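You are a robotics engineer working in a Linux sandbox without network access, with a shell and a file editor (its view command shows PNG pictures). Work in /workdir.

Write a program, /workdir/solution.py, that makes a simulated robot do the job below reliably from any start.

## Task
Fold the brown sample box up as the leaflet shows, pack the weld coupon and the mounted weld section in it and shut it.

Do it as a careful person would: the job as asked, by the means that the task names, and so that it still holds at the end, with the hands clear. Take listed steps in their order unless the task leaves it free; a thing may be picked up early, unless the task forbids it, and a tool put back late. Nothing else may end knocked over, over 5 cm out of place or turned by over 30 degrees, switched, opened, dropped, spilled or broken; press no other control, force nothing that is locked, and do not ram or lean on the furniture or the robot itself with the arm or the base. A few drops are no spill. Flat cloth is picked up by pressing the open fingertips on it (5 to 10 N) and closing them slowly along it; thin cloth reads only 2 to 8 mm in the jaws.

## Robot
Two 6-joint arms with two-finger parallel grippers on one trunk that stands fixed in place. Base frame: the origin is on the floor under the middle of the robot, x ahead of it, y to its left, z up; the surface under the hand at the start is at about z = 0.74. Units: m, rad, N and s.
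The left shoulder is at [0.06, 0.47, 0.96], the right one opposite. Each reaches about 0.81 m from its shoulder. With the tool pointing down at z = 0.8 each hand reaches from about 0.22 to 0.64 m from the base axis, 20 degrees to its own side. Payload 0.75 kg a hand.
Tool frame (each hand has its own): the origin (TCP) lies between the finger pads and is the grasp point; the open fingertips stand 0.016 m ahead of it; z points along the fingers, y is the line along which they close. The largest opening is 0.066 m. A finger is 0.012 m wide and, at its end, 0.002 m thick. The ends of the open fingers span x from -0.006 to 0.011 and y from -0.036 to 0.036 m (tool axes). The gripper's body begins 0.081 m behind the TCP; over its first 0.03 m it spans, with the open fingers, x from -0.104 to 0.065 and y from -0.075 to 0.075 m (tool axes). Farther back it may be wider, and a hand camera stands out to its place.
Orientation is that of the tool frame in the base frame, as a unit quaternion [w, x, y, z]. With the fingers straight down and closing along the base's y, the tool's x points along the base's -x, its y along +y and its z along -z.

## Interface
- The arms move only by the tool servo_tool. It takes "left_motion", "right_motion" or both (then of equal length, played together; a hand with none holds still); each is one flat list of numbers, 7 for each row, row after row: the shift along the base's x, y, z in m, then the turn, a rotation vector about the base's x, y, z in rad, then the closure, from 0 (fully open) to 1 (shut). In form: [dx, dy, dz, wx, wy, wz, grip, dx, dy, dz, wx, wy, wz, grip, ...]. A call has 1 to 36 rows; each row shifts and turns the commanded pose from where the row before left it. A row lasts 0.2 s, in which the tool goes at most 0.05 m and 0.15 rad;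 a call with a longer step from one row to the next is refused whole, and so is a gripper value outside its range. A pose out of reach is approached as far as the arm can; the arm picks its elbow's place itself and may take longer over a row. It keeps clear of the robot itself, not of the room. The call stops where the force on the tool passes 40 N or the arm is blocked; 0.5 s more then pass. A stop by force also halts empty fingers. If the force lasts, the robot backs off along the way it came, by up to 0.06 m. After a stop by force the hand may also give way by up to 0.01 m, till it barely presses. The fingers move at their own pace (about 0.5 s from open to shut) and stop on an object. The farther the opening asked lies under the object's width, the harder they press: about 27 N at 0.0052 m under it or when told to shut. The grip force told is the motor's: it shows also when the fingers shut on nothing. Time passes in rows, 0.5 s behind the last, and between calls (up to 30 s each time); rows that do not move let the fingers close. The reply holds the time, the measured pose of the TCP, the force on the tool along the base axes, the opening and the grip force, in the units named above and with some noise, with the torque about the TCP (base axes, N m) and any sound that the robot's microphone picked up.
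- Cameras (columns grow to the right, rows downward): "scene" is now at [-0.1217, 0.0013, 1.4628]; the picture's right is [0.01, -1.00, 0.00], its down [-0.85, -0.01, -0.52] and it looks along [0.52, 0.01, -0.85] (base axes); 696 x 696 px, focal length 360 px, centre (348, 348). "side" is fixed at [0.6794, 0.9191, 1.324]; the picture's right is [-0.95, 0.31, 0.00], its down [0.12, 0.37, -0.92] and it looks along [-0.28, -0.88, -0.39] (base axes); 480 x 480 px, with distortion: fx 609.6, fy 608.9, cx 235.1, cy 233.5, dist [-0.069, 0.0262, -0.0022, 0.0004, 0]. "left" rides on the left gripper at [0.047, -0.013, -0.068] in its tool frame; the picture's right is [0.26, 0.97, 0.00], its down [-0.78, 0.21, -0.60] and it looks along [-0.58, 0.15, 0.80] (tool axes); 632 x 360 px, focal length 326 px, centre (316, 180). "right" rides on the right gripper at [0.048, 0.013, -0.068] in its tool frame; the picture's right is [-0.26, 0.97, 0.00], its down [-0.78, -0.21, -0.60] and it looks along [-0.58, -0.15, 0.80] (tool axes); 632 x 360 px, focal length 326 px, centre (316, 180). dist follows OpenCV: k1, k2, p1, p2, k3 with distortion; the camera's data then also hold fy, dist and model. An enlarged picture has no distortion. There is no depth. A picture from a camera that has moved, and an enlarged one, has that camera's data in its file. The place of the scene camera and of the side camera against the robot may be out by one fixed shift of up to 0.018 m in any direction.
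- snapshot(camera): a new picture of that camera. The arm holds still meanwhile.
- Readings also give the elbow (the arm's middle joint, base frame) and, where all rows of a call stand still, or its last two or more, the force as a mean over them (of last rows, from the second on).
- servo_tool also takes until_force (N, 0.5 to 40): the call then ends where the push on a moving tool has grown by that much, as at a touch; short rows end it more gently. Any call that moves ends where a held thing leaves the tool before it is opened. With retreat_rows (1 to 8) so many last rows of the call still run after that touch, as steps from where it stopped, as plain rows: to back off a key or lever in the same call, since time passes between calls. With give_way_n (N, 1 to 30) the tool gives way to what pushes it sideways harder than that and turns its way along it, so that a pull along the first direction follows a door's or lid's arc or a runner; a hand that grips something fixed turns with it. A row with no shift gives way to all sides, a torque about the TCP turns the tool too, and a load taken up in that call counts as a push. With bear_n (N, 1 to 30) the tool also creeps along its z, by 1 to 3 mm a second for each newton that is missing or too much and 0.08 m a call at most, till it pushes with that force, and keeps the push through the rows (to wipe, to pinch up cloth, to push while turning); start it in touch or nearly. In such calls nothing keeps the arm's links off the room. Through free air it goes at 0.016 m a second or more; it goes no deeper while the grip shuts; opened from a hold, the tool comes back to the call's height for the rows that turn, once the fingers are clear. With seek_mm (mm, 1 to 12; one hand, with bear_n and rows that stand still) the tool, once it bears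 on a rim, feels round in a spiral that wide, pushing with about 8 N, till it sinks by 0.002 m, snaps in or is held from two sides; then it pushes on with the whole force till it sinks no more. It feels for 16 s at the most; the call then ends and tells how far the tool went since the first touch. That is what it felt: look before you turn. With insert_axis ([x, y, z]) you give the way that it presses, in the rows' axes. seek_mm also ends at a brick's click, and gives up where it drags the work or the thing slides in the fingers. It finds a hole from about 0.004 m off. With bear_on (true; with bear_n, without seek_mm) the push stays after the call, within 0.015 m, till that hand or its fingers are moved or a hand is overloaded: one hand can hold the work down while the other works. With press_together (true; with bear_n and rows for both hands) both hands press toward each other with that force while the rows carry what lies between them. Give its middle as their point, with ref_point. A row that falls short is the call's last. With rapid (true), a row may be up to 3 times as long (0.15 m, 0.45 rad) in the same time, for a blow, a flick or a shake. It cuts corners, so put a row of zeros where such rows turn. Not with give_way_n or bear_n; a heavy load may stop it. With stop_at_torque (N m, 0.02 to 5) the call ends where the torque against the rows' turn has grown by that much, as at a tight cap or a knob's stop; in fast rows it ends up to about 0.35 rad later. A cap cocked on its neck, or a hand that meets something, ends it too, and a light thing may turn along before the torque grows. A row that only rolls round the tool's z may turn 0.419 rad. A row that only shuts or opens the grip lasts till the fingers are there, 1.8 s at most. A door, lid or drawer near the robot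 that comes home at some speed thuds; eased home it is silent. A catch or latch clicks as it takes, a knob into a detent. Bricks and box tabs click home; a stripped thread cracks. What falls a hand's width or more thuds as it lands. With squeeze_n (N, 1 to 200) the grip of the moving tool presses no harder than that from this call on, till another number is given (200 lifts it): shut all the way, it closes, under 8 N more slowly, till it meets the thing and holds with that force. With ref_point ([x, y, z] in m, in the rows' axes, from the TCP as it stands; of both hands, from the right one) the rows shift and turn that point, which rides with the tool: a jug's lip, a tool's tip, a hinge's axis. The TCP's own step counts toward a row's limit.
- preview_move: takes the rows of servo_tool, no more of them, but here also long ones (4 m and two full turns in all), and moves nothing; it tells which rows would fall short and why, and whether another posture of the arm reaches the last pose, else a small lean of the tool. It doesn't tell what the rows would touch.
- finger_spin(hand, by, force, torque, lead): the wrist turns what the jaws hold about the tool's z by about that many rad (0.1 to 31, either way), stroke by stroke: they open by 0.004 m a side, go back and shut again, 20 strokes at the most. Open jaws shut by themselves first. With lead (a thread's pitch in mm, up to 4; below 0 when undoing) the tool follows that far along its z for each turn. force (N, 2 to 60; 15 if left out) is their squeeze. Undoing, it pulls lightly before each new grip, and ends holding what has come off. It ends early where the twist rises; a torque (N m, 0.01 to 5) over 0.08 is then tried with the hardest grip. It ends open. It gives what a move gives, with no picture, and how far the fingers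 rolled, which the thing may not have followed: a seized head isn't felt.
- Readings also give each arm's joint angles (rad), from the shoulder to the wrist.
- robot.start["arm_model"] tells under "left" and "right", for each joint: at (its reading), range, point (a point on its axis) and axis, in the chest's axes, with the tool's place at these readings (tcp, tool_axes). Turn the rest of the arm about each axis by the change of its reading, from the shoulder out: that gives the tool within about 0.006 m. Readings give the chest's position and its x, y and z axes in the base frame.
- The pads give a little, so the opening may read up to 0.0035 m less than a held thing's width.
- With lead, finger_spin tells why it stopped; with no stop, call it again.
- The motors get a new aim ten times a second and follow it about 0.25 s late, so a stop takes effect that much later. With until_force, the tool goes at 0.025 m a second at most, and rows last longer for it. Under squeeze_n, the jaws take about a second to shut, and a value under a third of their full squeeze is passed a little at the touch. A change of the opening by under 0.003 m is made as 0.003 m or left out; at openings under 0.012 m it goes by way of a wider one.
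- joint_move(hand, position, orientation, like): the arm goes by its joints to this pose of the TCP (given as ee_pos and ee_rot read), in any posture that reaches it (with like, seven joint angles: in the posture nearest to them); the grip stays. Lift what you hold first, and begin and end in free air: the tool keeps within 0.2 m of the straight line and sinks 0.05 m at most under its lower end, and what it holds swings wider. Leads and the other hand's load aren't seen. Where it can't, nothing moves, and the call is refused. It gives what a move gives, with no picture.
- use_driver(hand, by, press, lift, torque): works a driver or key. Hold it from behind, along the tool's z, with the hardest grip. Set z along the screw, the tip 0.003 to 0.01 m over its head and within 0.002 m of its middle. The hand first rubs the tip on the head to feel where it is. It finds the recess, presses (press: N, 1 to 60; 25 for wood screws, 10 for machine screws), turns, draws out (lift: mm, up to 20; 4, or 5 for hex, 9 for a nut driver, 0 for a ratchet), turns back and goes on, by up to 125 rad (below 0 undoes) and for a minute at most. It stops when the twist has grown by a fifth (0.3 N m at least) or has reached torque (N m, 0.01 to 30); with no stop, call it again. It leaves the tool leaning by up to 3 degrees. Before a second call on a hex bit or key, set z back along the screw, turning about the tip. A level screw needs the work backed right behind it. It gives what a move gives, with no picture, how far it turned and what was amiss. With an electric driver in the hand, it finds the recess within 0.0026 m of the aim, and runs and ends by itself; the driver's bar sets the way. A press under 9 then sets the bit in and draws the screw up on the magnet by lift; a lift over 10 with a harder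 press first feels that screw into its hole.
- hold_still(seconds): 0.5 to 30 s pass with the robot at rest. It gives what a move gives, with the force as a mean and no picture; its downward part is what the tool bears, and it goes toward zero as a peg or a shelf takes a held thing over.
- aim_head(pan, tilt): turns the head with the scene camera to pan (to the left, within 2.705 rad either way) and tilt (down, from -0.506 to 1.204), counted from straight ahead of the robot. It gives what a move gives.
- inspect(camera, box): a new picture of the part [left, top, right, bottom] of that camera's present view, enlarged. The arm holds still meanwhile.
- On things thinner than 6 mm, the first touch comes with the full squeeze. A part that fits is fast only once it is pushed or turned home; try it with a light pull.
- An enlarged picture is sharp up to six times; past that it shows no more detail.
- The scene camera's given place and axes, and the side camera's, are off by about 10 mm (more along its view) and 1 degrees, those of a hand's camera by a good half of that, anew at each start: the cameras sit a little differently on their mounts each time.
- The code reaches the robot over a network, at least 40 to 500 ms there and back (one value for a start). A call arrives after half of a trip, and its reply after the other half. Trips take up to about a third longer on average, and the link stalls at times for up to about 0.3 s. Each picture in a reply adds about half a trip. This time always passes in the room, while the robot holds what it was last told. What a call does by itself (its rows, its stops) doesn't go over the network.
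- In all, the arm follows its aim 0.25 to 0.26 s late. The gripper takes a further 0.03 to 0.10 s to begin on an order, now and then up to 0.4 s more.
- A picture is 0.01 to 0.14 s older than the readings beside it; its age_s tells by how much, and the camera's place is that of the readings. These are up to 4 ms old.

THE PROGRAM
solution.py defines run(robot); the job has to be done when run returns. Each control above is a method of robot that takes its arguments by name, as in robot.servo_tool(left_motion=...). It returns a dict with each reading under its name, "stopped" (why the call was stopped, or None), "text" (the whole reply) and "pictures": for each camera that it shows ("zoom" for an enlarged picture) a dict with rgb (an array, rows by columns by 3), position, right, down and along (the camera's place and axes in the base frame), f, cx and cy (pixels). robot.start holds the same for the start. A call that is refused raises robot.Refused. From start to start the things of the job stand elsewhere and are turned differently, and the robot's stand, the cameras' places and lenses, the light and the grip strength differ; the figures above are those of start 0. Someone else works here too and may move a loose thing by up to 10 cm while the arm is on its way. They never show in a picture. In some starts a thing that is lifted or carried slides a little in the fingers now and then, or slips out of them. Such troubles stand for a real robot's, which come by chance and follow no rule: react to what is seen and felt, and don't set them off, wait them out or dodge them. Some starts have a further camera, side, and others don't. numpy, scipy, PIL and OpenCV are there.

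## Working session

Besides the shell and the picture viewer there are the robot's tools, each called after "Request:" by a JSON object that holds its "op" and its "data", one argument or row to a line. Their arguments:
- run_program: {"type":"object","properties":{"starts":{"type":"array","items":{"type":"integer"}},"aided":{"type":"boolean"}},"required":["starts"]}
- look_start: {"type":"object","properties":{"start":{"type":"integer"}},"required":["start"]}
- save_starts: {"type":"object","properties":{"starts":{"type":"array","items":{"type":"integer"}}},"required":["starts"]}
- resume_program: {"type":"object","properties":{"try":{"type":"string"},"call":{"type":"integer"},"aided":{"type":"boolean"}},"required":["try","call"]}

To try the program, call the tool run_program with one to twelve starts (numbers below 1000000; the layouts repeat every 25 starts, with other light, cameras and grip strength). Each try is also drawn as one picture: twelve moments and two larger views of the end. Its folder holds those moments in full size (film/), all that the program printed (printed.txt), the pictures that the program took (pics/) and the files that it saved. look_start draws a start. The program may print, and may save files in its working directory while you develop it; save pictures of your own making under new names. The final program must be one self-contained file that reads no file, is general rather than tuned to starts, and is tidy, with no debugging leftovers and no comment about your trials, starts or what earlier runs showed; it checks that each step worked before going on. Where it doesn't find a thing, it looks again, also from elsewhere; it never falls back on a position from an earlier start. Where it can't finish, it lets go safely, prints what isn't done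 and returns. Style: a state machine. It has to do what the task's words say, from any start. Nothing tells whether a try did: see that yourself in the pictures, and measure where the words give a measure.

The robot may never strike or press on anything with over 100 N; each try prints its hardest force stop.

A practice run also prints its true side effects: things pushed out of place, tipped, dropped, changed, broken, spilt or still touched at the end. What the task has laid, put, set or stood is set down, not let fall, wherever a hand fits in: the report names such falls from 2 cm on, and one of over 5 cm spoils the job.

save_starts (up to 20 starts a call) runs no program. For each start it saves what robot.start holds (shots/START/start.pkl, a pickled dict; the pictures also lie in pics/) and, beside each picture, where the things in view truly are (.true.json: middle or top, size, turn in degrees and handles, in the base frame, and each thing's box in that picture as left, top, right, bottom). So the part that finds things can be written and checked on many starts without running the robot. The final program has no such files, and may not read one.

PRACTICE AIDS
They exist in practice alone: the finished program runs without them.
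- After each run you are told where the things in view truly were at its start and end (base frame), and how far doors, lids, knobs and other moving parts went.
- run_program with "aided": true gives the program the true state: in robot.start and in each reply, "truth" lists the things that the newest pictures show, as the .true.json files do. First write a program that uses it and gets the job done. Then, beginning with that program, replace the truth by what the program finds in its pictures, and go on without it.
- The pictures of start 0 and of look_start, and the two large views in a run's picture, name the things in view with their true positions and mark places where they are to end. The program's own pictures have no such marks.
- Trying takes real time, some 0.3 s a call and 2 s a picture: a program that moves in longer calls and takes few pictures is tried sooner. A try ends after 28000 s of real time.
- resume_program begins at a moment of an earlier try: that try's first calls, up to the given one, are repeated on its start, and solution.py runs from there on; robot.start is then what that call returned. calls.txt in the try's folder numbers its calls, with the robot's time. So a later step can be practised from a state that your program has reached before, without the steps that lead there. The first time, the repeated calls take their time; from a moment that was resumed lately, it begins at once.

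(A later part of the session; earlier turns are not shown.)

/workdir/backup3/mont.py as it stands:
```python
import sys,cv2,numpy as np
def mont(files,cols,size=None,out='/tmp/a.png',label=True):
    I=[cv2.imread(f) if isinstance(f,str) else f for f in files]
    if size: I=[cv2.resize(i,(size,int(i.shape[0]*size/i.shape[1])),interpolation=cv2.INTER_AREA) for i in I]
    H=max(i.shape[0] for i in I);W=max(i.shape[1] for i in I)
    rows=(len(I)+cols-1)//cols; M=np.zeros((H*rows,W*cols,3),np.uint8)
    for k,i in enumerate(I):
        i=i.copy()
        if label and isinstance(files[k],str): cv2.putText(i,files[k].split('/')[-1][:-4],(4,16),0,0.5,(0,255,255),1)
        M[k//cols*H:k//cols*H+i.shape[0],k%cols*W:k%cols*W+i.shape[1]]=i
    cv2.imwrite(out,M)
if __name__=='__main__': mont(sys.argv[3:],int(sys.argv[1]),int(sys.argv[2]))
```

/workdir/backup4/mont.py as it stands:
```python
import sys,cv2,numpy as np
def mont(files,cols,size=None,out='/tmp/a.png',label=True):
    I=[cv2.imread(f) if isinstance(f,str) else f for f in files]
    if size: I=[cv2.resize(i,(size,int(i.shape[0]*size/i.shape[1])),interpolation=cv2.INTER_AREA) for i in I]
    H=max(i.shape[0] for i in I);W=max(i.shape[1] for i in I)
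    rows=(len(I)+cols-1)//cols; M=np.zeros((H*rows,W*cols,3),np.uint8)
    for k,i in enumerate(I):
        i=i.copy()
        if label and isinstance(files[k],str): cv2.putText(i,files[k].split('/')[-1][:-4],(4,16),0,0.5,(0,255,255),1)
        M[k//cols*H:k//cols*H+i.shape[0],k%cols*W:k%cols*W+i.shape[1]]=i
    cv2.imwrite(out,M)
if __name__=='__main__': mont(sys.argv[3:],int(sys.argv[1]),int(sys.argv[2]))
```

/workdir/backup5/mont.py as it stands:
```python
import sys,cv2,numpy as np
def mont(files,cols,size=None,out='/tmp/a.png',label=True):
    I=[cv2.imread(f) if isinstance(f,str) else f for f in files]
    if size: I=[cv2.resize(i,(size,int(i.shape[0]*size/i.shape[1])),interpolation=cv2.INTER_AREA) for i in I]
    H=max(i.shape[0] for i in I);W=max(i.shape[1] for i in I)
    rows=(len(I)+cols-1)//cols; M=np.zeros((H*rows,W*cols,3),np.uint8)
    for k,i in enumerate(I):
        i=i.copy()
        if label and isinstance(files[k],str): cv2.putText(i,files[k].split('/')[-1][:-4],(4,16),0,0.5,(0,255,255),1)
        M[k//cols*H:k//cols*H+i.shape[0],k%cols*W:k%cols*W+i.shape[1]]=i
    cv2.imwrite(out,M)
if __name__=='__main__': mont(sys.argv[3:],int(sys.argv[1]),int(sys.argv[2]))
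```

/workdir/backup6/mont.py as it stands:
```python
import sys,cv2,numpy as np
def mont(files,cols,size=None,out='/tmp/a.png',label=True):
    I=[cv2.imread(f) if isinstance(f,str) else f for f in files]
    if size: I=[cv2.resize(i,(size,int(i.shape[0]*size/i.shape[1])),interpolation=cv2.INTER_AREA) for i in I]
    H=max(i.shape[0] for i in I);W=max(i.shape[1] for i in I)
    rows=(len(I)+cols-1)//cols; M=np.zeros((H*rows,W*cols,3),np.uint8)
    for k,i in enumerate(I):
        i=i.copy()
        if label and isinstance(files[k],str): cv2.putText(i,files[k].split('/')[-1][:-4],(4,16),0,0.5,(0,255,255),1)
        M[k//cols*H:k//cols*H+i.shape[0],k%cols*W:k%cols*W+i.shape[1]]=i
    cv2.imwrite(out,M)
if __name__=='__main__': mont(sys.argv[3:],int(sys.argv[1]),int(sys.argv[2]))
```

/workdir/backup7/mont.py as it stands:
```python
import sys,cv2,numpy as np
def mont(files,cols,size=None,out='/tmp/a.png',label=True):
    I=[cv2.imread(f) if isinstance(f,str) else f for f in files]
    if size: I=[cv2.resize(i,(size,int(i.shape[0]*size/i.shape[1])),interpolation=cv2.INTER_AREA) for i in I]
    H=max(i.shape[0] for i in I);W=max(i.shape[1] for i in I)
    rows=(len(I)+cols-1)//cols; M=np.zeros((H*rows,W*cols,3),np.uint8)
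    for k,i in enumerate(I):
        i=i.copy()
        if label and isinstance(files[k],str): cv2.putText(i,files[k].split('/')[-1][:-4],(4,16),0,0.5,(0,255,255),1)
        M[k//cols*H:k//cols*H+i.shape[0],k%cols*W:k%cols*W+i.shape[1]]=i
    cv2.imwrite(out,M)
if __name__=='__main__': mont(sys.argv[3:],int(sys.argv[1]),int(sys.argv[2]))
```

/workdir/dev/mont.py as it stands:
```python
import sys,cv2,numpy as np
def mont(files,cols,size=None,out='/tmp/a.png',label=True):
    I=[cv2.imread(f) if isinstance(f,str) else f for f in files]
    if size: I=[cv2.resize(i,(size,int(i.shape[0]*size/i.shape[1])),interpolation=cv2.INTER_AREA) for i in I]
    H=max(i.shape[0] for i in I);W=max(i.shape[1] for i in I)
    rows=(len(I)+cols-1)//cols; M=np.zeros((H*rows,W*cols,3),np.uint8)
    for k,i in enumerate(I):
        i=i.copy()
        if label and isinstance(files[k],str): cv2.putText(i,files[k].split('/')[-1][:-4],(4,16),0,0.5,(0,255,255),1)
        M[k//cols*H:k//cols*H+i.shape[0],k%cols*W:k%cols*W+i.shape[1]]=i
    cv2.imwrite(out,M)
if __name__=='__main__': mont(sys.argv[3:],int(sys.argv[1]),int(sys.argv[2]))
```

```bash
cd /workdir/dev; cat h_box.py i_eyes.py; cat dbg.py x_cmp.py mkres.py
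```

```text
# ---------------------------------------------------------------- fitting the folded box to a picture

TRAY = ("front wall", "wall top", "inner wall", "right side", "left side", "right front ear", "left front ear")
SHADED = ("front wall", "right side", "left side", "right wing", "left wing", "flap")
SWING = {"back wall": (0, 92), "lid": (0, 98), "front wall": (0, 92), "wall top": (0, 100), "inner wall": (0, 105)}


def held(box, name):
    """Whether the box's shape leaves this crease no play that could be seen."""
    return box.rolled and name in TRAY or box.shut and name not in ("back wall", "lid")


def stays(box):
    """The front wall springs back unless the inner wall hooks over the ears."""
    return box.angles["front wall"] < 70 or box.angles["wall top"] + box.angles["inner wall"] > 110


def hangs_on(name, crease):
    return name == crease or name != "floor" and hangs_on(PANELS[name].parent, crease)


MOVED_BY = np.array([[hangs_on(name, crease) for crease in CREASES] for name in NAMES])


class Fit:
    """The evidence in one view for where the box stands and how it is folded."""

    def __init__(self, view, colours, room):
        self.view = view
        self.card = np.float32(np.clip(4 * colours.warmth(view) - 2.8, -1, 1 - backdrop(view, room)) * (view.hidden < 0.01))
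        self.coarse = cv2.resize(self.card, view.size // 2, interpolation=cv2.INTER_AREA)

    def search(self, box, guesses):
        """The place, with the turn of one of these guesses and not far from it, where the box covers the most card."""
        view, plane = self.view, Plane(self.view, cell=0.005)
        card, best = sample(self.card, view.project(plane.points)) * plane.known, (-np.inf, None)
        for guess in guesses:
            there = box.at(guess)
            shadow = [view.on_plane(view.project(there.point(name, panel.corners)), TABLE) - guess.p for name, panel in PANELS.items()]
            score = cv2.filter2D(card, -1, plane.stencil(shadow, 0, 90), borderType=cv2.BORDER_CONSTANT)
            score -= 400 * np.linalg.norm(plane.xy - guess.p[:2], axis=-1)
            cell = np.unravel_index(score.argmax(), score.shape)
            best = max(best, (score[cell], Place(*plane.xy[cell], guess.yaw)), key=lambda pair: pair[0])
        return best[1]

    def score(self, box, place):
        """The card that the box covers, and the edges that it explains."""
        view, box = self.view, box.at(place)
        pixel = np.linalg.norm(view.p - place.p - UP * TABLE) / view.f
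        covered = np.sum(silhouette(view, box, 2) * self.coarse) * (2 * pixel) ** 2 / 2e-5
        outline = Outline(view, box)
        crowd = np.exp(-cdist(outline.uv, outline.uv, "sqeuclidean") * (pixel / 0.005) ** 2).sum(1)
        return covered + 5 * np.sum((outline.profile(view, 2).max(1, initial=0) - 0.2) / crowd) - self.odd_shades(box)

    def odd_shades(self, box):
        """Card is equally bright on both sides of a flat crease, and seldom so across a folded one."""
        spots = np.array([[box.point(name, panel.at(out, along * panel.width)) for along in (-0.3, -0.1, 0.1, 0.3)]
                          for crease in SHADED for panel in [PANELS[crease]] for name, out in ((crease, 0.018), (panel.parent, -0.018))])
        points, view = spots.reshape(-1, 3), self.view
        reach, uv = hits([box.frame(name) for name in NAMES], view.p, points), view.project(points)
        seen = ((reach.min(0) > 0.993) & (sample(self.card, uv) > 0)).reshape(-1, 2, 4).all(1)
        step = abs(np.diff(sample(view.light, uv).reshape(-1, 2, 4), axis=1)[:, 0])
        angles = np.abs([[box.angles[name]] for name in SHADED])
        uneven, even = np.clip((step - 0.06) / 0.12, 0, 1), np.clip((0.07 - step) / 0.05, 0, 1)
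        return np.sum(seen * (4 * (angles < 15) * uneven + 3 * (angles > 55) * even))

    def scan(self, box, place, name, changing):
        """The box with this crease at whatever angle fits clearly better. One that was not worked on can only have jumped."""
        now, (low, high) = box.angles[name], SWING.get(name, (-45 if "ear" in name else 0, 130))
        step = 2.5 if name in ("lid", "back wall") else 5
        least, toll = (step, 2) if changing else (20, 8)
        boxes = [box.folded({name: a}) for a in np.arange(low, high, step) if abs(a - now) > least and not held(box, name)]
        return max([box, *filter(stays, boxes)], key=lambda b: self.score(b, place) - toll * (b is not box))

    def refine(self, box, place, reaches, play):
        """Draws the box's edges onto those in the picture; each crease has about so many degrees of play."""
        fixed = [held(box, name) or abs(box.angles[name]) < 0.1 for name in CREASES]
        prior, moved = np.diag(np.r_[0.02, 0.02, 0.15, rad(np.where(fixed, 0.001, play))] ** -2), np.zeros(3 + len(CREASES))
        for reach in reaches:
            there = box.at(place)
            outline = Outline(self.view, there)
            miss, sure = outline.match(self.view, reach)
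            slope = self.view.gradient(outline.points, outline.normal)
            pivots = [(UP, place.p)] + [(there.frame(n)[0] @ PANELS[n].axis, there.point(n, PANELS[n].hinge)) for n in CREASES]
            J = np.c_[slope[:, :2], np.transpose([np.sum(slope * np.cross(axis, outline.points - at), 1) for axis, at in pivots])]
            J[:, 3:] *= MOVED_BY[outline.panel]
            step = robust_step(J, miss, sure, np.where(outline.free, 1, 1.8) * (1 + reach / 6), prior, moved)[0]
            place, moved = Place(*(np.r_[place.p[:2], place.yaw] + step[:3])), moved + step
            box = box.folded({name: box.angles[name] + change for name, change in zip(CREASES, deg(step[3:]))})
        return box, place

    def agreement(self, box, place):
        """The share of the box's free edges that the picture shows where they should be."""
        outline = Outline(self.view, box.at(place))
        return np.sum(outline.profile(self.view, 3).max(1, initial=0)[outline.free] > 0.2) / max(40, outline.free.sum())

    def strayed(self, box, place):
        """Whether the box's edges, as far as they are in sight, lie elsewhere."""
        outline = Outline(self.view, box.at(place))
        there = outline.profile(self.view, 1).max(1, initial=0)[outline.free] > 0.2
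        if len(there) <= 25 or there.mean() >= 0.8:
            return False
        return there.mean() < 0.55 or self.refine(box, place, (8, 8, 5, 3), 0.3)[1].apart(place) > 0.006

    def best(self, starts, changing):
        """The shape and the place that fit best, beginning with each of these in turn."""
        found = []
        for box, place in starts:
            box, place = self.refine(box, place, (12, 8, 5), 0.3)
            for name in changing:
                box = self.scan(box, place, name, True)
            found.append(self.refine(box, place, (8, 5), 3))
        box, place = max(found, key=lambda pair: self.score(*pair))
        for name in CREASES:
            box = self.scan(box, place, name, name in changing)
        return self.refine(box.folded(dict.fromkeys(TRAY * box.rolled, 90.0)), place, (6, 4, 4), 3)


def hypotheses(before, after):
    """The shapes that a job may have left, and the creases that it may have changed."""
    changed = [name for name in CREASES if abs(after.angles[name] - before.angles[name]) > 5]
    halfway = before.folded({name: (before.angles[name] + after.angles[name]) / 2 for name in changed})
    return [after, before, halfway] if changed else [after], changed


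def guesses_along(way):
    """Places along a way, and at its ends turned a little either way."""
    return [Place(*place.p[:2], place.yaw + swing) for place in way
            for swing in rad(np.arange(-24, 25, 4) if place in (way[0], way[-1]) else (-3, 0, 3))]


# ---------------------------------------------------------------- looking

LOOKOUTS = ((0.3, 0.36, 25), (0.42, 0.28, 0), (0.38, 0.08, 0), (0.3, 0.1, 25), (0.28, 0.16, 10))


class Eyes:
    """The cameras, and what has been learnt of their faults."""

    def __init__(self, hands):
        self.hands, self.robot = hands, hands.robot
        self.fault, self.wide, self.colours, self.overview, self.wrists = np.zeros(6), None, None, None, {}

    def aim(self, pan, tilt):
        self.hands.update(self.robot.aim_head(pan=pan, tilt=tilt))
        self.fault, self.wide = np.zeros(6), View(self.robot.snapshot(camera="scene")["pictures"]["scene"])

    def picture(self, points, margin=0.0):
        """An enlarged picture of these points and their surroundings."""
        wide = self.wide.shifted(self.fault)
        uv = wide.project(points)
        half = min(np.ptp(uv, axis=0).max() / 2 + margin * wide.f / 0.9, wide.size.min() / 2 - 1)
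        middle = np.clip((uv.min(0) + uv.max(0)) / 2, half, wide.size - half)
        return self.robot.inspect(camera="scene", box=[int(x) for x in (*(middle - half), *(middle + half))])["pictures"]["zoom"]

    def view(self, points, margin=0.0):
        return hide_robot(View(self.picture(points, margin)).shifted(self.fault), self.hands.arms)

    def hand_view(self, hand):
        """A view from one hand's camera, and the colours as that camera has them."""
        arm, (mount, fingers, colours) = self.hands.arms[hand], self.wrists[hand]
        view = View(self.robot.snapshot(camera=hand)["pictures"][hand])
        view.p, view.R, view.hidden = arm.p + arm.R @ mount[0], arm.R @ mount[1], fingers
        return view, colours

    def sight_blank(self):
        """A sighting of the flat blank, and the estimate (as in `adjust`) that it leads to."""
        plane = Plane(self.view(NEARBY))
        self.colours = Colours([plane])
        places = find_blank(plane, self.colours)
        picture, found = self.picture(places[0].world(Box().cloud()), 0.05), []
        for place in places:
            sighting = Sighting(View(picture))
            sighting.view.hidden = hide_robot(View(picture).shifted(self.fault), self.hands.arms).hidden
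            x = np.r_[place.p[:2], place.yaw, self.fault, np.zeros(34)]
            sighting.measure(x, True)
            found.append((sighting, x))
        sighting, x = max(found, key=lambda pair: pair[0].fits)
        if sighting.fits < 0.7:
            raise Trouble("the flat blank is not to be seen")
        return sighting, adjust([sighting], x)

    def survey(self):
        """The blank's place and the room, as well as the scene camera alone can tell them."""
        x = self.sight_blank()[1]
        self.fault = x[3:9]
        return Place(*x[:3]), self.map_room(Place(*x[:3]))

    def map_room(self, place):
        view = self.view(NEARBY)
        score, leaflet = find_leaflet(Plane(view), self.colours)
        things = [leaflet.world(LEAFLET)] if score > 0.15 else []
        for corners in things:
            cover(view.hidden, view, corners)
        return Room(find_table(Plane(view), self.colours, place), [Solid(corners, 1) for corners in things])

    def tour(self, hand, place, room):
        """Sightings of the blank by one hand's camera."""
        arm, shots = self.hands.arms[hand], []
        for joints in viewpoints(hand, place, room):
            self.hands.travel({hand: (joints, 0.0)})
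            self.hands.wait(0.5)
            shots.append((self.robot.snapshot(camera=hand)["pictures"][hand], arm.reading))
        self.hands.home(hand)
        mask = finger_mask([picture for picture, _ in shots])
        mount = fit_mount(View(shots[0][0]), shots[0][1], mask)
        sightings = [Sighting(View(picture), hand, reading, mount) for picture, reading in shots]
        fingers = np.float32(cv2.dilate(mask[::2, ::2], np.ones((9, 9))))
        for sighting in sightings:
            sighting.view.hidden = fingers
        self.wrists[hand] = mount, fingers, Colours([Plane(sighting.view) for sighting in sightings], 4)
        return sightings

    def calibrate(self, room):
        """Finds the faults of the scene camera and of both arms from many views of the blank; returns the blank's place."""
        first, x = self.sight_blank()
        self.hands.work_at(Place(*x[:3]), Box(), room)
        sightings = [first, *(sighting for hand in HANDS for sighting in self.tour(hand, Place(*x[:3]), room))]
        if Place(*self.sight_blank()[1][:3]).apart(Place(*x[:3])) > 0.005:
            raise Trouble("the blank has been moved")
        for rough in (True, False):
            for sighting in sightings[1:]:
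                sighting.measure(x, rough)
            x = adjust(sightings, x)
        agreed = Counter(s.hand for s in sightings if s.fits > 0.6 and np.linalg.norm(s.misses(x)) < 8)
        if min(agreed[hand] for hand in HANDS) < 4:
            raise Trouble("the cameras do not agree about the blank")
        self.fault = x[3:9]
        for hand, arm in self.hands.arms.items():
            arm.calibrate(faults_of(hand, x))
        return Place(*x[:3])

    def find_box(self, before, after, way, room):
        """The box's shape and place after a job that was to bring it from one shape to the other, and along this way."""
        self.overview = self.view(NEARBY)
        wide, (shapes, changed) = Fit(self.overview, self.colours, room), hypotheses(before, after)
        any_turn = [Place(*way[-1].p[:2], yaw) for yaw in rad(np.arange(0, 360, 5))]
        for guesses, changing in ((guesses_along(way), changed), (any_turn, CREASES)):
            starts = [(box, wide.search(box, guesses)) for box in shapes]
            close = Fit(self.view(np.vstack([place.world(box.cloud()) for box, place in starts]), 0.04), self.colours, room)
            box, place = close.best(starts, changing)
            if close.agreement(box, place) > 0.72:
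                return box, place
        raise Trouble("the box is not to be made out")

    def spot(self, name, view, colours, place, room, known=None, closer=None):
        """The item, if this view shows it. Unless it lies where it is known to, it is looked at more closely."""
        view = copy(view)
        for _ in range(3):
            score, at = find_item(name, view, colours, room)
            if score < 0.15:
                break
            rough = Item(name, at, TABLE + CARD * all(abs(place.local(at.p)) < 0.085))
            if known and known.measured and cdist(rough.corners, known.corners).min(1).max() < 0.009:
                return known
            score, at = find_item(name, closer(rough.corners, 0.06) if closer else view, colours, room, rough)
            if score > (0.35 if rough.round else 0.52):
                return Item(name, at, rough.base, True)
            view.hidden = cover(view.hidden.copy(), view, rough.corners)
        return None

    def find_items(self, box, place, room, known):
        """The items that the last overview shows, and those that it neither shows nor misses at their known places."""
        items = {name: item for name, item in known.items() if not vacant(item, self.overview, self.colours, box.at(place))}
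        for name in () if box.shut and len(items) == len(SIZES) else SIZES:
            items[name] = self.spot(name, self.overview, self.colours, place, room, items.get(name), self.view) or items.get(name)
        return {name: item for name, item in items.items() if item}

    def seek_items(self, names, place, room):
        """Looks for items with the hands' cameras, from several places above the table."""
        items = {}
        for hand, (x, y, lean) in product(HANDS, LOOKOUTS):
            R = turn(1, rad(lean)) @ frame(-UP, np.array([0.0, 1.0, 0.0]))
            joints = inverse(hand, np.array([x, y * np.sign(SHOULDER[hand][1]), TABLE + 0.27]), R)
            if len(items) < len(names) and self.hands.clearance(hand, [joints], 0.0) > 0.04:
                self.hands.travel({hand: (joints, 0.0)})
                self.hands.wait(0.5)
                view, colours = self.hand_view(hand)
                found = (self.spot(name, view, colours, place, room) for name in names if name not in items)
                items.update({item.name: item for item in found if item})
            if (x, y, lean) == LOOKOUTS[-1]:
                self.hands.home(hand)
        return items

    def bare_table(self, spots):
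        """Those of these spots round which the last overview shows nothing but table."""
        around = spots[:, None] + ring(0.02, 0.05)
        uv = self.overview.project(np.dstack([around, np.full(around.shape[:2], TABLE)]))
        return spots[sample(np.float32(self.colours.on_table(self.overview)) * (1 - self.overview.hidden), uv).mean(1) > 0.92]

    def sees_change(self, box, place, items, room):
        """Whether the box or one of these items is no longer where it was."""
        view = self.view(NEARBY)
        return (any(vacant(item, view, self.colours, box.at(place)) for item in items)
                or Fit(view, self.colours, room).strayed(box, place))


import builtins, pickle, time
_LOG=open('out.txt','w')
def print(*a): builtins.print(*a,file=_LOG,flush=True)
np.set_printoptions(precision=3,suppress=True,linewidth=200)
TN={'lid flap':'flap','right lid wing':'right wing','left lid wing':'left wing'}
SHORT={'right side':'Rs','left side':'Ls','right front ear':'Rfe','left front ear':'Lfe','right back ear':'Rbe','left back ear':'Lbe','front wall':'fw','wall top':'wt','inner wall':'iw','back wall':'bw','lid':'lid','right wing':'Rw','left wing':'Lw','flap':'fl'}
class Spy:
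    """wraps robot: logs calls, keeps the latest truth"""
    def __init__(s,robot):
        s.r=robot; s.start=robot.start; s.Refused=robot.Refused; s.T={}; s.n=0; s.shown={}; s.tag=''; s.quiet=False; s.ref=None; s._sc=None; s.note('start',{},robot.start)
    def note(s,name,k,r):
        for t in r.get('truth',[]): s.T[t['name']]=t
        s.time=r.get('time_s',getattr(s,'time',0) if 'time' in vars(s) else 0)
        d={a:b for a,b in r.items() if a!='pictures'}; d['call']=name; d['tag']=s.tag
        d['pics']={c:{a:b for a,b in p.items() if a!='rgb'} for c,p in r.get('pictures',{}).items()}
        with open('log.pkl','ab') as f: pickle.dump(d,f)
        s.last=r
    def __getattr__(s,name):
        def call(**k):
            r=getattr(s.r,name)(**k); s.n+=1; s.note(name,k,r); return r
        return call
    def angles(s): return {TN.get(n[17:],n[17:]):t['now'] for n,t in s.T.items() if 'now' in t}
    def place(s):
        b=s.T['brown sample box']; P=Place(*b['centre'][:2],rad(b['yaw'])); A=[[0,0,0]]; B=[b['centre']]
        for k in ('right side','left side','front wall','back wall'):
            t=s.T.get('brown sample box '+k)
            if t and np.linalg.norm((P.world(PANELS[k].hinge)-t['pivot'])[:2])<0.0025: A.append(PANELS[k].hinge); B.append(t['pivot'])
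        f=least_squares(lambda x:np.r_[(Place(*x).world(np.array(A))-B)[:,:2].ravel(),0.05*(x[2]-P.yaw)],[*P.p[:2],P.yaw]).x
        return Place(*f)
    def news(s,key='look'):
        b=s.T.get('brown sample box')
        if not b: return ''
        d={SHORT[k]:v for k,v in s.angles().items()}; d['box']=(*np.round(np.array(b['centre'][:2])*1000).astype(int).tolist(),b['yaw'],b['tilt'])
        old=s.shown.setdefault(key,{}); out={k:v for k,v in d.items() if (v!=old.get(k) if k=='box' else abs(v-old.get(k,0))>0.9)}
        old.update(out); return ' '.join(f'{k}={v}' for k,v in out.items()).replace(', ',',')
def _ints(v): return '['+' '.join(str(int(round(x))) for x in v)+']'
_update=Body.update
def _logged(self,reply):
    import sys; hands=sys._getframe(1).f_locals.get('ways',())
    _update(self,reply); s=self.robot
    if not isinstance(s,Spy): return
    extra=[l for l in reply['text'].split('\n') if not l.startswith(('left_','right_','left joints','right joints','chest','head','time_s','stops so far'))]
    import inspect
    fr=[f.function for f in inspect.stack(0)[2:5] if f.function not in ('move','run','<module>')]
    print(s.n,'/'.join(fr[:1]),' | '.join(f"{h[0]}{_ints((A.tip-UP*TABLE)*1000)} e{_ints(A.error*1000)} F{_ints(A.force@A.work.R)}"+(f' w{A.width*1000:.0f}' if 0.002<A.width<0.064 else '') for h in hands for A in [self.arms[h]]),s.news('step'),' '.join(extra)[:160])
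Body.update=_logged
def desc(hand,k,place):
    z=k.R[:,2]; return f"{hand[0]} dir{deg(np.arctan2(z[1],z[0])):.0f} tilt{deg(np.arccos(-z[2])):.0f} q{_ints(deg(inverse(hand,place.world(k.tcps[0]),place.R@k.R)))}"
def pl(P): return f"({P.p[0]*1000:.0f},{P.p[1]*1000:.0f},{deg(P.yaw)%360:.0f})"
import os
if os.environ.get('FAKE'): Hands.meet_edge=lambda s,*a: None
def keep(what,**k):
    with open('state.pkl','ab') as f: pickle.dump(dict(what=what,**k),f)
def tup(P): return (*P.p[:2],P.yaw)
_work=Packer.work
def work(s):
    j,p,r=s.job,s.plan,s.hands.robot
    print(f"  do {r.n} t={r.time:.0f} cpu={time.process_time():.0f} {type(j).__name__} {j.name} {p.cost:.1f}",pl(s.place),'->'+pl(j.way[-1]) if j.way else '',*[desc(h,k,s.place)+' |' for h,k in p.strokes.items()])
    return _work(s)
Packer.work=work
_cal=Packer.calibrate
def calibrate(s):
    n=_cal(s); r=s.hands.robot
    if r.T: s.eyes.gauge=s.place.then(r.place().of(Place()))
    print('  calibrated',r.n,pl(s.place),pl(r.place()) if r.T else '',np.array(s.fixtures.edges).round(2).tolist(),[t.corners[[0,4],:2].round(2).tolist() for t in s.fixtures.things[1:]])
    keep('cal',n=r.n,fault=s.eyes.fault,faults={h:a.faults for h,a in s.hands.arms.items()},place=tup(s.place),gauge=tup(s.eyes.gauge) if r.T else None,edges=s.fixtures.edges,things=[t.corners for t in s.fixtures.things[1:]],colours=vars(s.eyes.colours))
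    return n
Packer.calibrate=calibrate
_rows=Arm.rows
def rows(s,way):
    out=_rows(s,way); H=globals().get('_HANDS')
    if H:
        worst={}
        for _,_,((p,R),_,g) in out:
            P=hand_points(g)@R.T+p; F=forearm(s.hand,inverse(s.hand,p,R))
            for i,t in enumerate(H.room.things):
                k='platform' if i==0 else 'leaflet' if t.corners[:,2].max()>0.85 else 'item'
                worst[k]=min(worst.get(k,1),t.distance(P).min(),t.distance(F).min()-0.035)
            o=H.arms[other(s.hand)]
        bad={k:round(v*1000) for k,v in worst.items() if v<0.004}
        if bad:
            import inspect; print('  NEAR',s.hand,bad,[f.function for f in inspect.stack(0)[2:5]])
    return out
Arm.rows=rows
_wa=Hands.work_at
def work_at(s,*a):
    global _HANDS; _HANDS=s; _wa(s,*a)
Hands.work_at=work_at
def run(robot):
    Packer(Spy(robot)).run()

_fb,_fi,_sc,_sk=Eyes.find_box,Eyes.find_items,Eyes.sees_change,Eyes.seek_items
def _gauge(s): return getattr(s,'gauge',None) if s.robot.T else None
def find_box(s,before,after,way,room):
    r=s.robot; n=r.n
    try: b,P=_fb(s,before,after,way,room)
    finally: keep('box',n=r.n,wide=n+1,before=before.angles,after=after.angles,way=[tup(p) for p in way],T=dict(r.T))
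    txt=' '.join(f'{SHORT[k]}={b.angles[k]:.0f}' for k in CREASES if abs(b.angles[k]-before.angles[k])>2.5)
    if _gauge(s):
        d=s.gauge.then(r.place()).of(P); A=r.angles()
        txt+=f' | err({d.p[0]*1000:.0f},{d.p[1]*1000:.0f},{deg(wrap(d.yaw)):.1f}) '+' '.join(f'{SHORT[k]}:{b.angles[k]:.0f}/{A[k]:.0f}' for k in A if abs(b.angles[k]-A[k])>4 and not held(b,k))
    print('  look',r.n,pl(P),'AGAIN'*(r.n-n>2),txt)
    keep('fit',n=r.n,angles=b.angles,place=tup(P))
    return b,P
def _show(s,items,known):
    r=s.robot
    for n,i in items.items():
        if i is not known.get(n):
            e=''
            if _gauge(s) and n in r.T:
                t=r.T[n]; d=s.gauge.then(Place(*t['centre'][:2],rad(t['yaw']))).of(i.place); e=f"err {np.hypot(*d.p[:2])*1000:.0f}mm {deg(wrap(2*d.yaw)/2)*(n==COUPON):.0f}d tilt {t['tilt']}"
            print('  item',r.n,n,pl(i.place),'in'*bool(i.base>TABLE),e)
def find_items(s,box,place,room,known):
    items=_fi(s,box,place,room,known); _show(s,items,known)
    for n in SIZES:
        if n not in items: print('  item MISSING',n)
    return items
def seek_items(s,names,place,room):
    items=_sk(s,names,place,room); print('  seek',names,list(items)); _show(s,items,{}); return items
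def sees_change(s,box,place,loose,room):
    moved=_sc(s,box,place,loose,room); r=s.robot; keep('hover',n=r.n,angles=box.angles,place=tup(place),T=dict(r.T))
    if moved: print('  MOVED',r.n)
    return moved
Eyes.find_box,Eyes.find_items,Eyes.sees_change,Eyes.seek_items=find_box,find_items,sees_change,seek_items

_lu=Transfer.lines_up
def lines_up(s,eyes,plan):
    p=s.item.place.p; ok=_lu(s,eyes,plan); r=eyes.robot; e=''
    if _gauge(eyes) and s.name in r.T: e=f"err {np.linalg.norm(eyes.gauge.then(Place(*r.T[s.name]['centre'][:2])).p-s.item.place.p)*1000:.0f}"
    print('  wrist',r.n,s.name,_ints((s.item.place.p-p)*1000) if ok else 'MOVED',e); return ok
Transfer.lines_up=lines_up
"""mkres.py RUN JOBS [python lines to run on packer s] -> x_resume.py"""
import sys,pickle,numpy as np
run,call,jobs=sys.argv[1],int(sys.argv[2]),int(sys.argv[3])
with open(f'/workdir/runs/{run}/state.pkl','rb') as f:
    c=pickle.load(f)
    while True:
        b=pickle.load(f)
        if b['what']=='box' and b['n']>call: break
def lit(v):
    if isinstance(v,dict): return '{'+','.join(f'{k!r}:{lit(x)}' for k,x in v.items())+'}'
    if isinstance(v,np.ndarray): return f'np.array({v.tolist()})'
    if isinstance(v,(list,tuple)): return '['+','.join(map(lit,v))+']'
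    return repr(float(v)) if isinstance(v,np.floating) else repr(v)
open('/workdir/dev/x_resume.py','w').write(f'''
CAL={lit(c)}
_work2=Packer.work
def work(s):
    s.left-=1
    if s.left<0: return None
    return _work2(s)
Packer.work=work
def survey(s):
    c,e=CAL,s.eyes; s.left={jobs}; keep(**c)
    for h,a in s.hands.arms.items(): a.calibrate(c['faults'][h])
    e.wide=View(s.hands.robot.snapshot(camera='scene')['pictures']['scene']); e.fault=c['fault']; e.gauge=Place(*c['gauge'])
    e.colours=Colours.__new__(Colours); vars(e.colours).update(c['colours'])
    s.fixtures=Room(c['edges'],[Solid(t,1) for t in c['things']]); s.calibrated=True
    r=s.hands.robot; r.T.update({lit(b['T'])}); s.place=e.gauge.then(r.place()); s.box=Box(r.angles())
    {'; '.join(sys.argv[4:])}
    return s.look
Packer.survey=survey
''')
```

View /workdir/runs/067_start200/film/10_1331s.png

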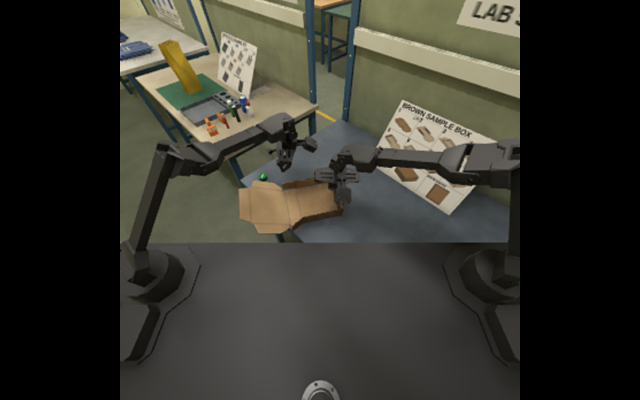

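View /workdir/runs/067_start211/film.png

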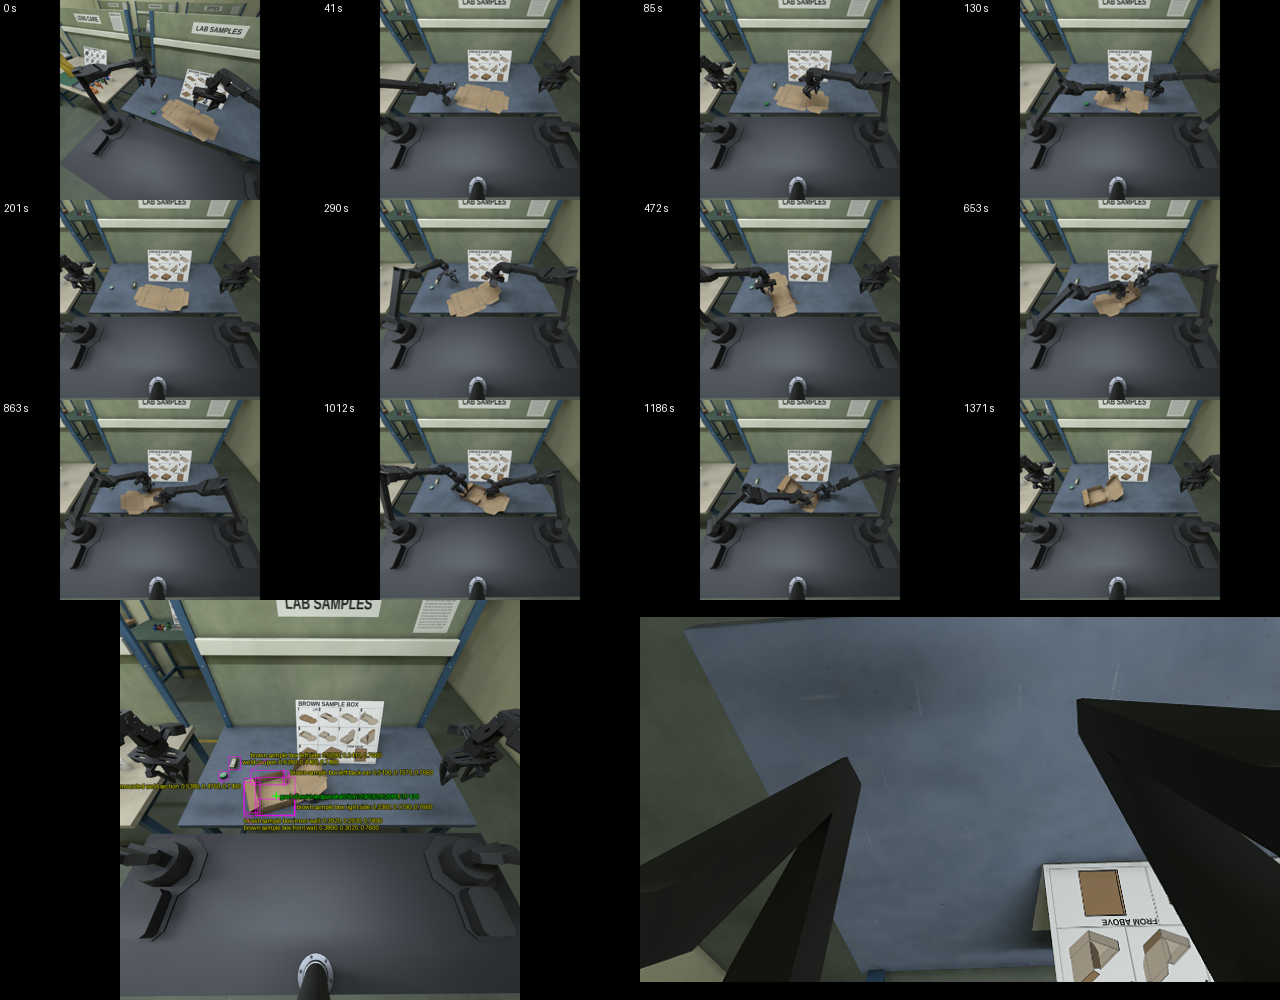

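```bash
cd /workdir/runs/067_start211; wc -l calls.txt; grep -v servo_tool calls.txt | tail -110 | awk '{printf "%s:%s:%s ", $1,$2,substr($4,1,4)}'; echo; ls pics | grep png | tail -100 | tr '\n' ' '; cd ../067_start200; echo; grep -v servo_tool calls.txt | tail -70 | awk '{printf "%s:%s:%s ", $1,$2,substr($4,1,4)}'; ls pics | grep png | tail -70 | tr '\n' ' '
```

```text
686 calls.txt
191:355.9:insp 193:369.9:insp 201:386.4:insp 202:386.9:insp 204:396.4:insp 236:445.8:hold 243:459.4:insp 244:459.8:insp 246:471.6:insp 255:488.1:insp 256:488.5:insp 258:497.8:insp 268:520.0:hold 273:531.2:insp 274:531.7:insp 276:542.6:insp 285:560.3:insp 286:560.7:insp 288:569.9:insp 299:593.0:hold 304:604.5:insp 305:604.9:insp 307:614.7:insp 334:653.5:hold 340:665.8:insp 341:666.2:insp 343:678.7:insp 377:737.5:insp 378:737.9:insp 380:746.5:insp 389:760.6:insp 390:760.8:insp 392:768.3:insp 402:783.0:insp 403:783.2:insp 405:790.5:insp 416:806.9:insp 417:807.2:insp 419:819.2:insp 427:832.6:insp 428:833.0:insp 431:845.5:insp 441:867.6:hold 447:883.5:insp 448:884.0:insp 450:899.6:insp 459:919.5:insp 460:920.2:insp 463:933.1:insp 474:956.3:hold 480:972.9:insp 481:973.4:insp 483:988.6:insp 490:1001.4:insp 491:1001.8:insp 493:1010.4:insp 505:1034.1:hold 512:1048.0:insp 513:1048.4:insp 515:1059.3:insp 538:1098.6:hold 544:1112.0:insp 545:1112.5:insp 547:1126.1:insp 554:1137.9:insp 555:1138.2:insp 557:1146.2:insp 590:1191.7:hold 596:1204.9:insp 597:1205.3:insp 599:1221.1:insp 606:1234.0:insp 607:1234.4:insp 608:1237.1:insp 612:1245.1:insp 613:1245.5:insp 614:1248.1:insp 619:1258.1:insp 620:1258.5:insp 621:1261.0:insp 625:1269.5:insp 626:1269.9:insp 627:1272.6:insp 631:1280.4:insp 632:1280.8:insp 633:1283.0:insp 638:1292.0:insp 639:1292.3:insp 640:1294.4:insp 645:1303.7:insp 646:1304.0:insp 647:1306.2:insp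 651:1313.7:insp 652:1314.0:insp 653:1316.0:insp 657:1323.0:insp 658:1323.3:insp 659:1325.2:insp 663:1332.0:insp 664:1332.3:insp 665:1334.3:insp 669:1341.7:insp 670:1342.0:insp 671:1344.5:insp 675:1352.1:insp 676:1352.4:insp 677:1354.4:insp 681:1361.4:insp 682:1361.8:insp 683:1363.8:insp 
226_zoom.png 234_zoom.png 235_zoom.png 238_zoom.png 279_zoom.png 280_zoom.png 283_zoom.png 292_zoom.png 293_zoom.png 296_zoom.png 312_zoom.png 313_zoom.png 315_zoom.png 325_zoom.png 326_zoom.png 328_zoom.png 345_zoom.png 346_zoom.png 348_zoom.png 383_zoom.png 384_zoom.png 386_zoom.png 422_zoom.png 423_zoom.png 425_zoom.png 434_zoom.png 435_zoom.png 438_zoom.png 448_zoom.png 449_zoom.png 451_zoom.png 462_zoom.png 463_zoom.png 466_zoom.png 474_zoom.png 475_zoom.png 478_zoom.png 495_zoom.png 496_zoom.png 498_zoom.png 508_zoom.png 509_zoom.png 512_zoom.png 530_zoom.png 531_zoom.png 533_zoom.png 540_zoom.png 541_zoom.png 543_zoom.png 563_zoom.png 564_zoom.png 566_zoom.png 596_zoom.png 597_zoom.png 600_zoom.png 607_zoom.png 608_zoom.png 610_zoom.png 650_zoom.png 651_zoom.png 653_zoom.png 660_zoom.png 661_zoom.png 662_zoom.png 666_zoom.png 667_zoom.png 668_zoom.png 674_zoom.png 675_zoom.png 676_zoom.png 680_zoom.png 681_zoom.png 682_zoom.png 686_zoom.png 687_zoom.png 688_zoom.png 693_zoom.png 694_zoom.png 695_zoom.png 700_zoom.png 701_zoom.png 702_zoom.png 706_zoom.png 707_zoom.png 708_zoom.png 713_zoom.png 714_zoom.png 715_zoom.png 719_zoom.png 720_zoom.png 721_zoom.png 725_zoom.png 726_zoom.png 727_zoom.png 731_zoom.png 732_zoom.png 733_zoom.png 737_zoom.png 738_zoom.png 739_zoom.png 
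294:633.3:insp 295:633.8:insp 297:643.1:insp 327:694.1:hold 333:706.8:insp 334:707.5:insp 337:725.1:insp 344:740.9:insp 345:741.6:insp 346:746.0:insp 349:757.2:insp 358:779.9:hold 364:796.7:insp 365:797.3:insp 367:807.4:insp 374:822.3:insp 375:822.8:insp 376:826.9:insp 378:833.2:insp 390:859.3:hold 395:871.1:insp 396:871.7:insp 398:884.7:insp 405:897.9:insp 406:898.5:insp 408:906.5:insp 442:956.4:hold 448:968.9:insp 449:969.5:insp 452:983.9:insp 485:1043.0:insp 486:1043.5:insp 487:1048.0:insp 489:1058.8:insp 496:1071.7:insp 497:1072.2:insp 498:1075.5:insp 501:1086.5:insp 515:1115.2:insp 516:1115.8:insp 519:1129.8:insp 536:1161.7:insp 537:1162.3:insp 538:1166.5:insp 541:1178.1:insp 558:1210.2:insp 559:1210.8:insp 561:1220.8:insp 577:1248.2:insp 578:1248.8:insp 580:1258.9:insp 587:1271.9:insp 588:1272.5:insp 589:1275.6:insp 592:1287.4:insp 607:1317.2:insp 608:1317.8:insp 611:1332.2:insp 627:1362.7:insp 628:1363.3:insp 631:1376.8:insp 647:1407.0:insp 648:1407.6:insp 651:1421.2:insp 668:1453.8:insp 669:1454.3:insp 670:1457.4:insp 672:1464.6:insp 680:1478.8:insp 681:1479.3:insp 316_zoom.png 323_zoom.png 324_zoom.png 328_zoom.png 336_zoom.png 337_zoom.png 339_zoom.png 377_zoom.png 378_zoom.png 382_zoom.png 389_zoom.png 390_zoom.png 391_zoom.png 394_zoom.png 410_zoom.png 411_zoom.png 414_zoom.png 421_zoom.png 422_zoom.png 423_zoom.png 425_zoom.png 443_zoom.png 444_zoom.png 446_zoom.png 453_zoom.png 454_zoom.png 457_zoom.png 498_zoom.png 499_zoom.png 502_zoom.png 536_zoom.png 537_zoom.png 538_zoom.png 540_zoom.png 548_zoom.png 549_zoom.png 550_zoom.png 553_zoom.png 567_zoom.png 568_zoom.png 572_zoom.png 589_zoom.png 590_zoom.png 591_zoom.png 594_zoom.png 612_zoom.png 613_zoom.png 615_zoom.png 631_zoom.png 632_zoom.png 635_zoom.png 642_zoom.png 643_zoom.png 644_zoom.png 647_zoom.png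 662_zoom.png 663_zoom.png 667_zoom.png 683_zoom.png 684_zoom.png 687_zoom.png 704_zoom.png 705_zoom.png 708_zoom.png 725_zoom.png 726_zoom.png 727_zoom.png 729_zoom.png 737_zoom.png 738_zoom.png 
```

```bash
cd /workdir/runs/067_start211/pics; python3 /workdir/dev/mont.py 4 380 384_zoom.png 423_zoom.png 435_zoom.png 449_zoom.png 463_zoom.png 475_zoom.png 496_zoom.png 531_zoom.png 541_zoom.png 564_zoom.png 597_zoom.png 608_zoom.png 651_zoom.png 661_zoom.png 662_zoom.png
```

```text
(no output)
```

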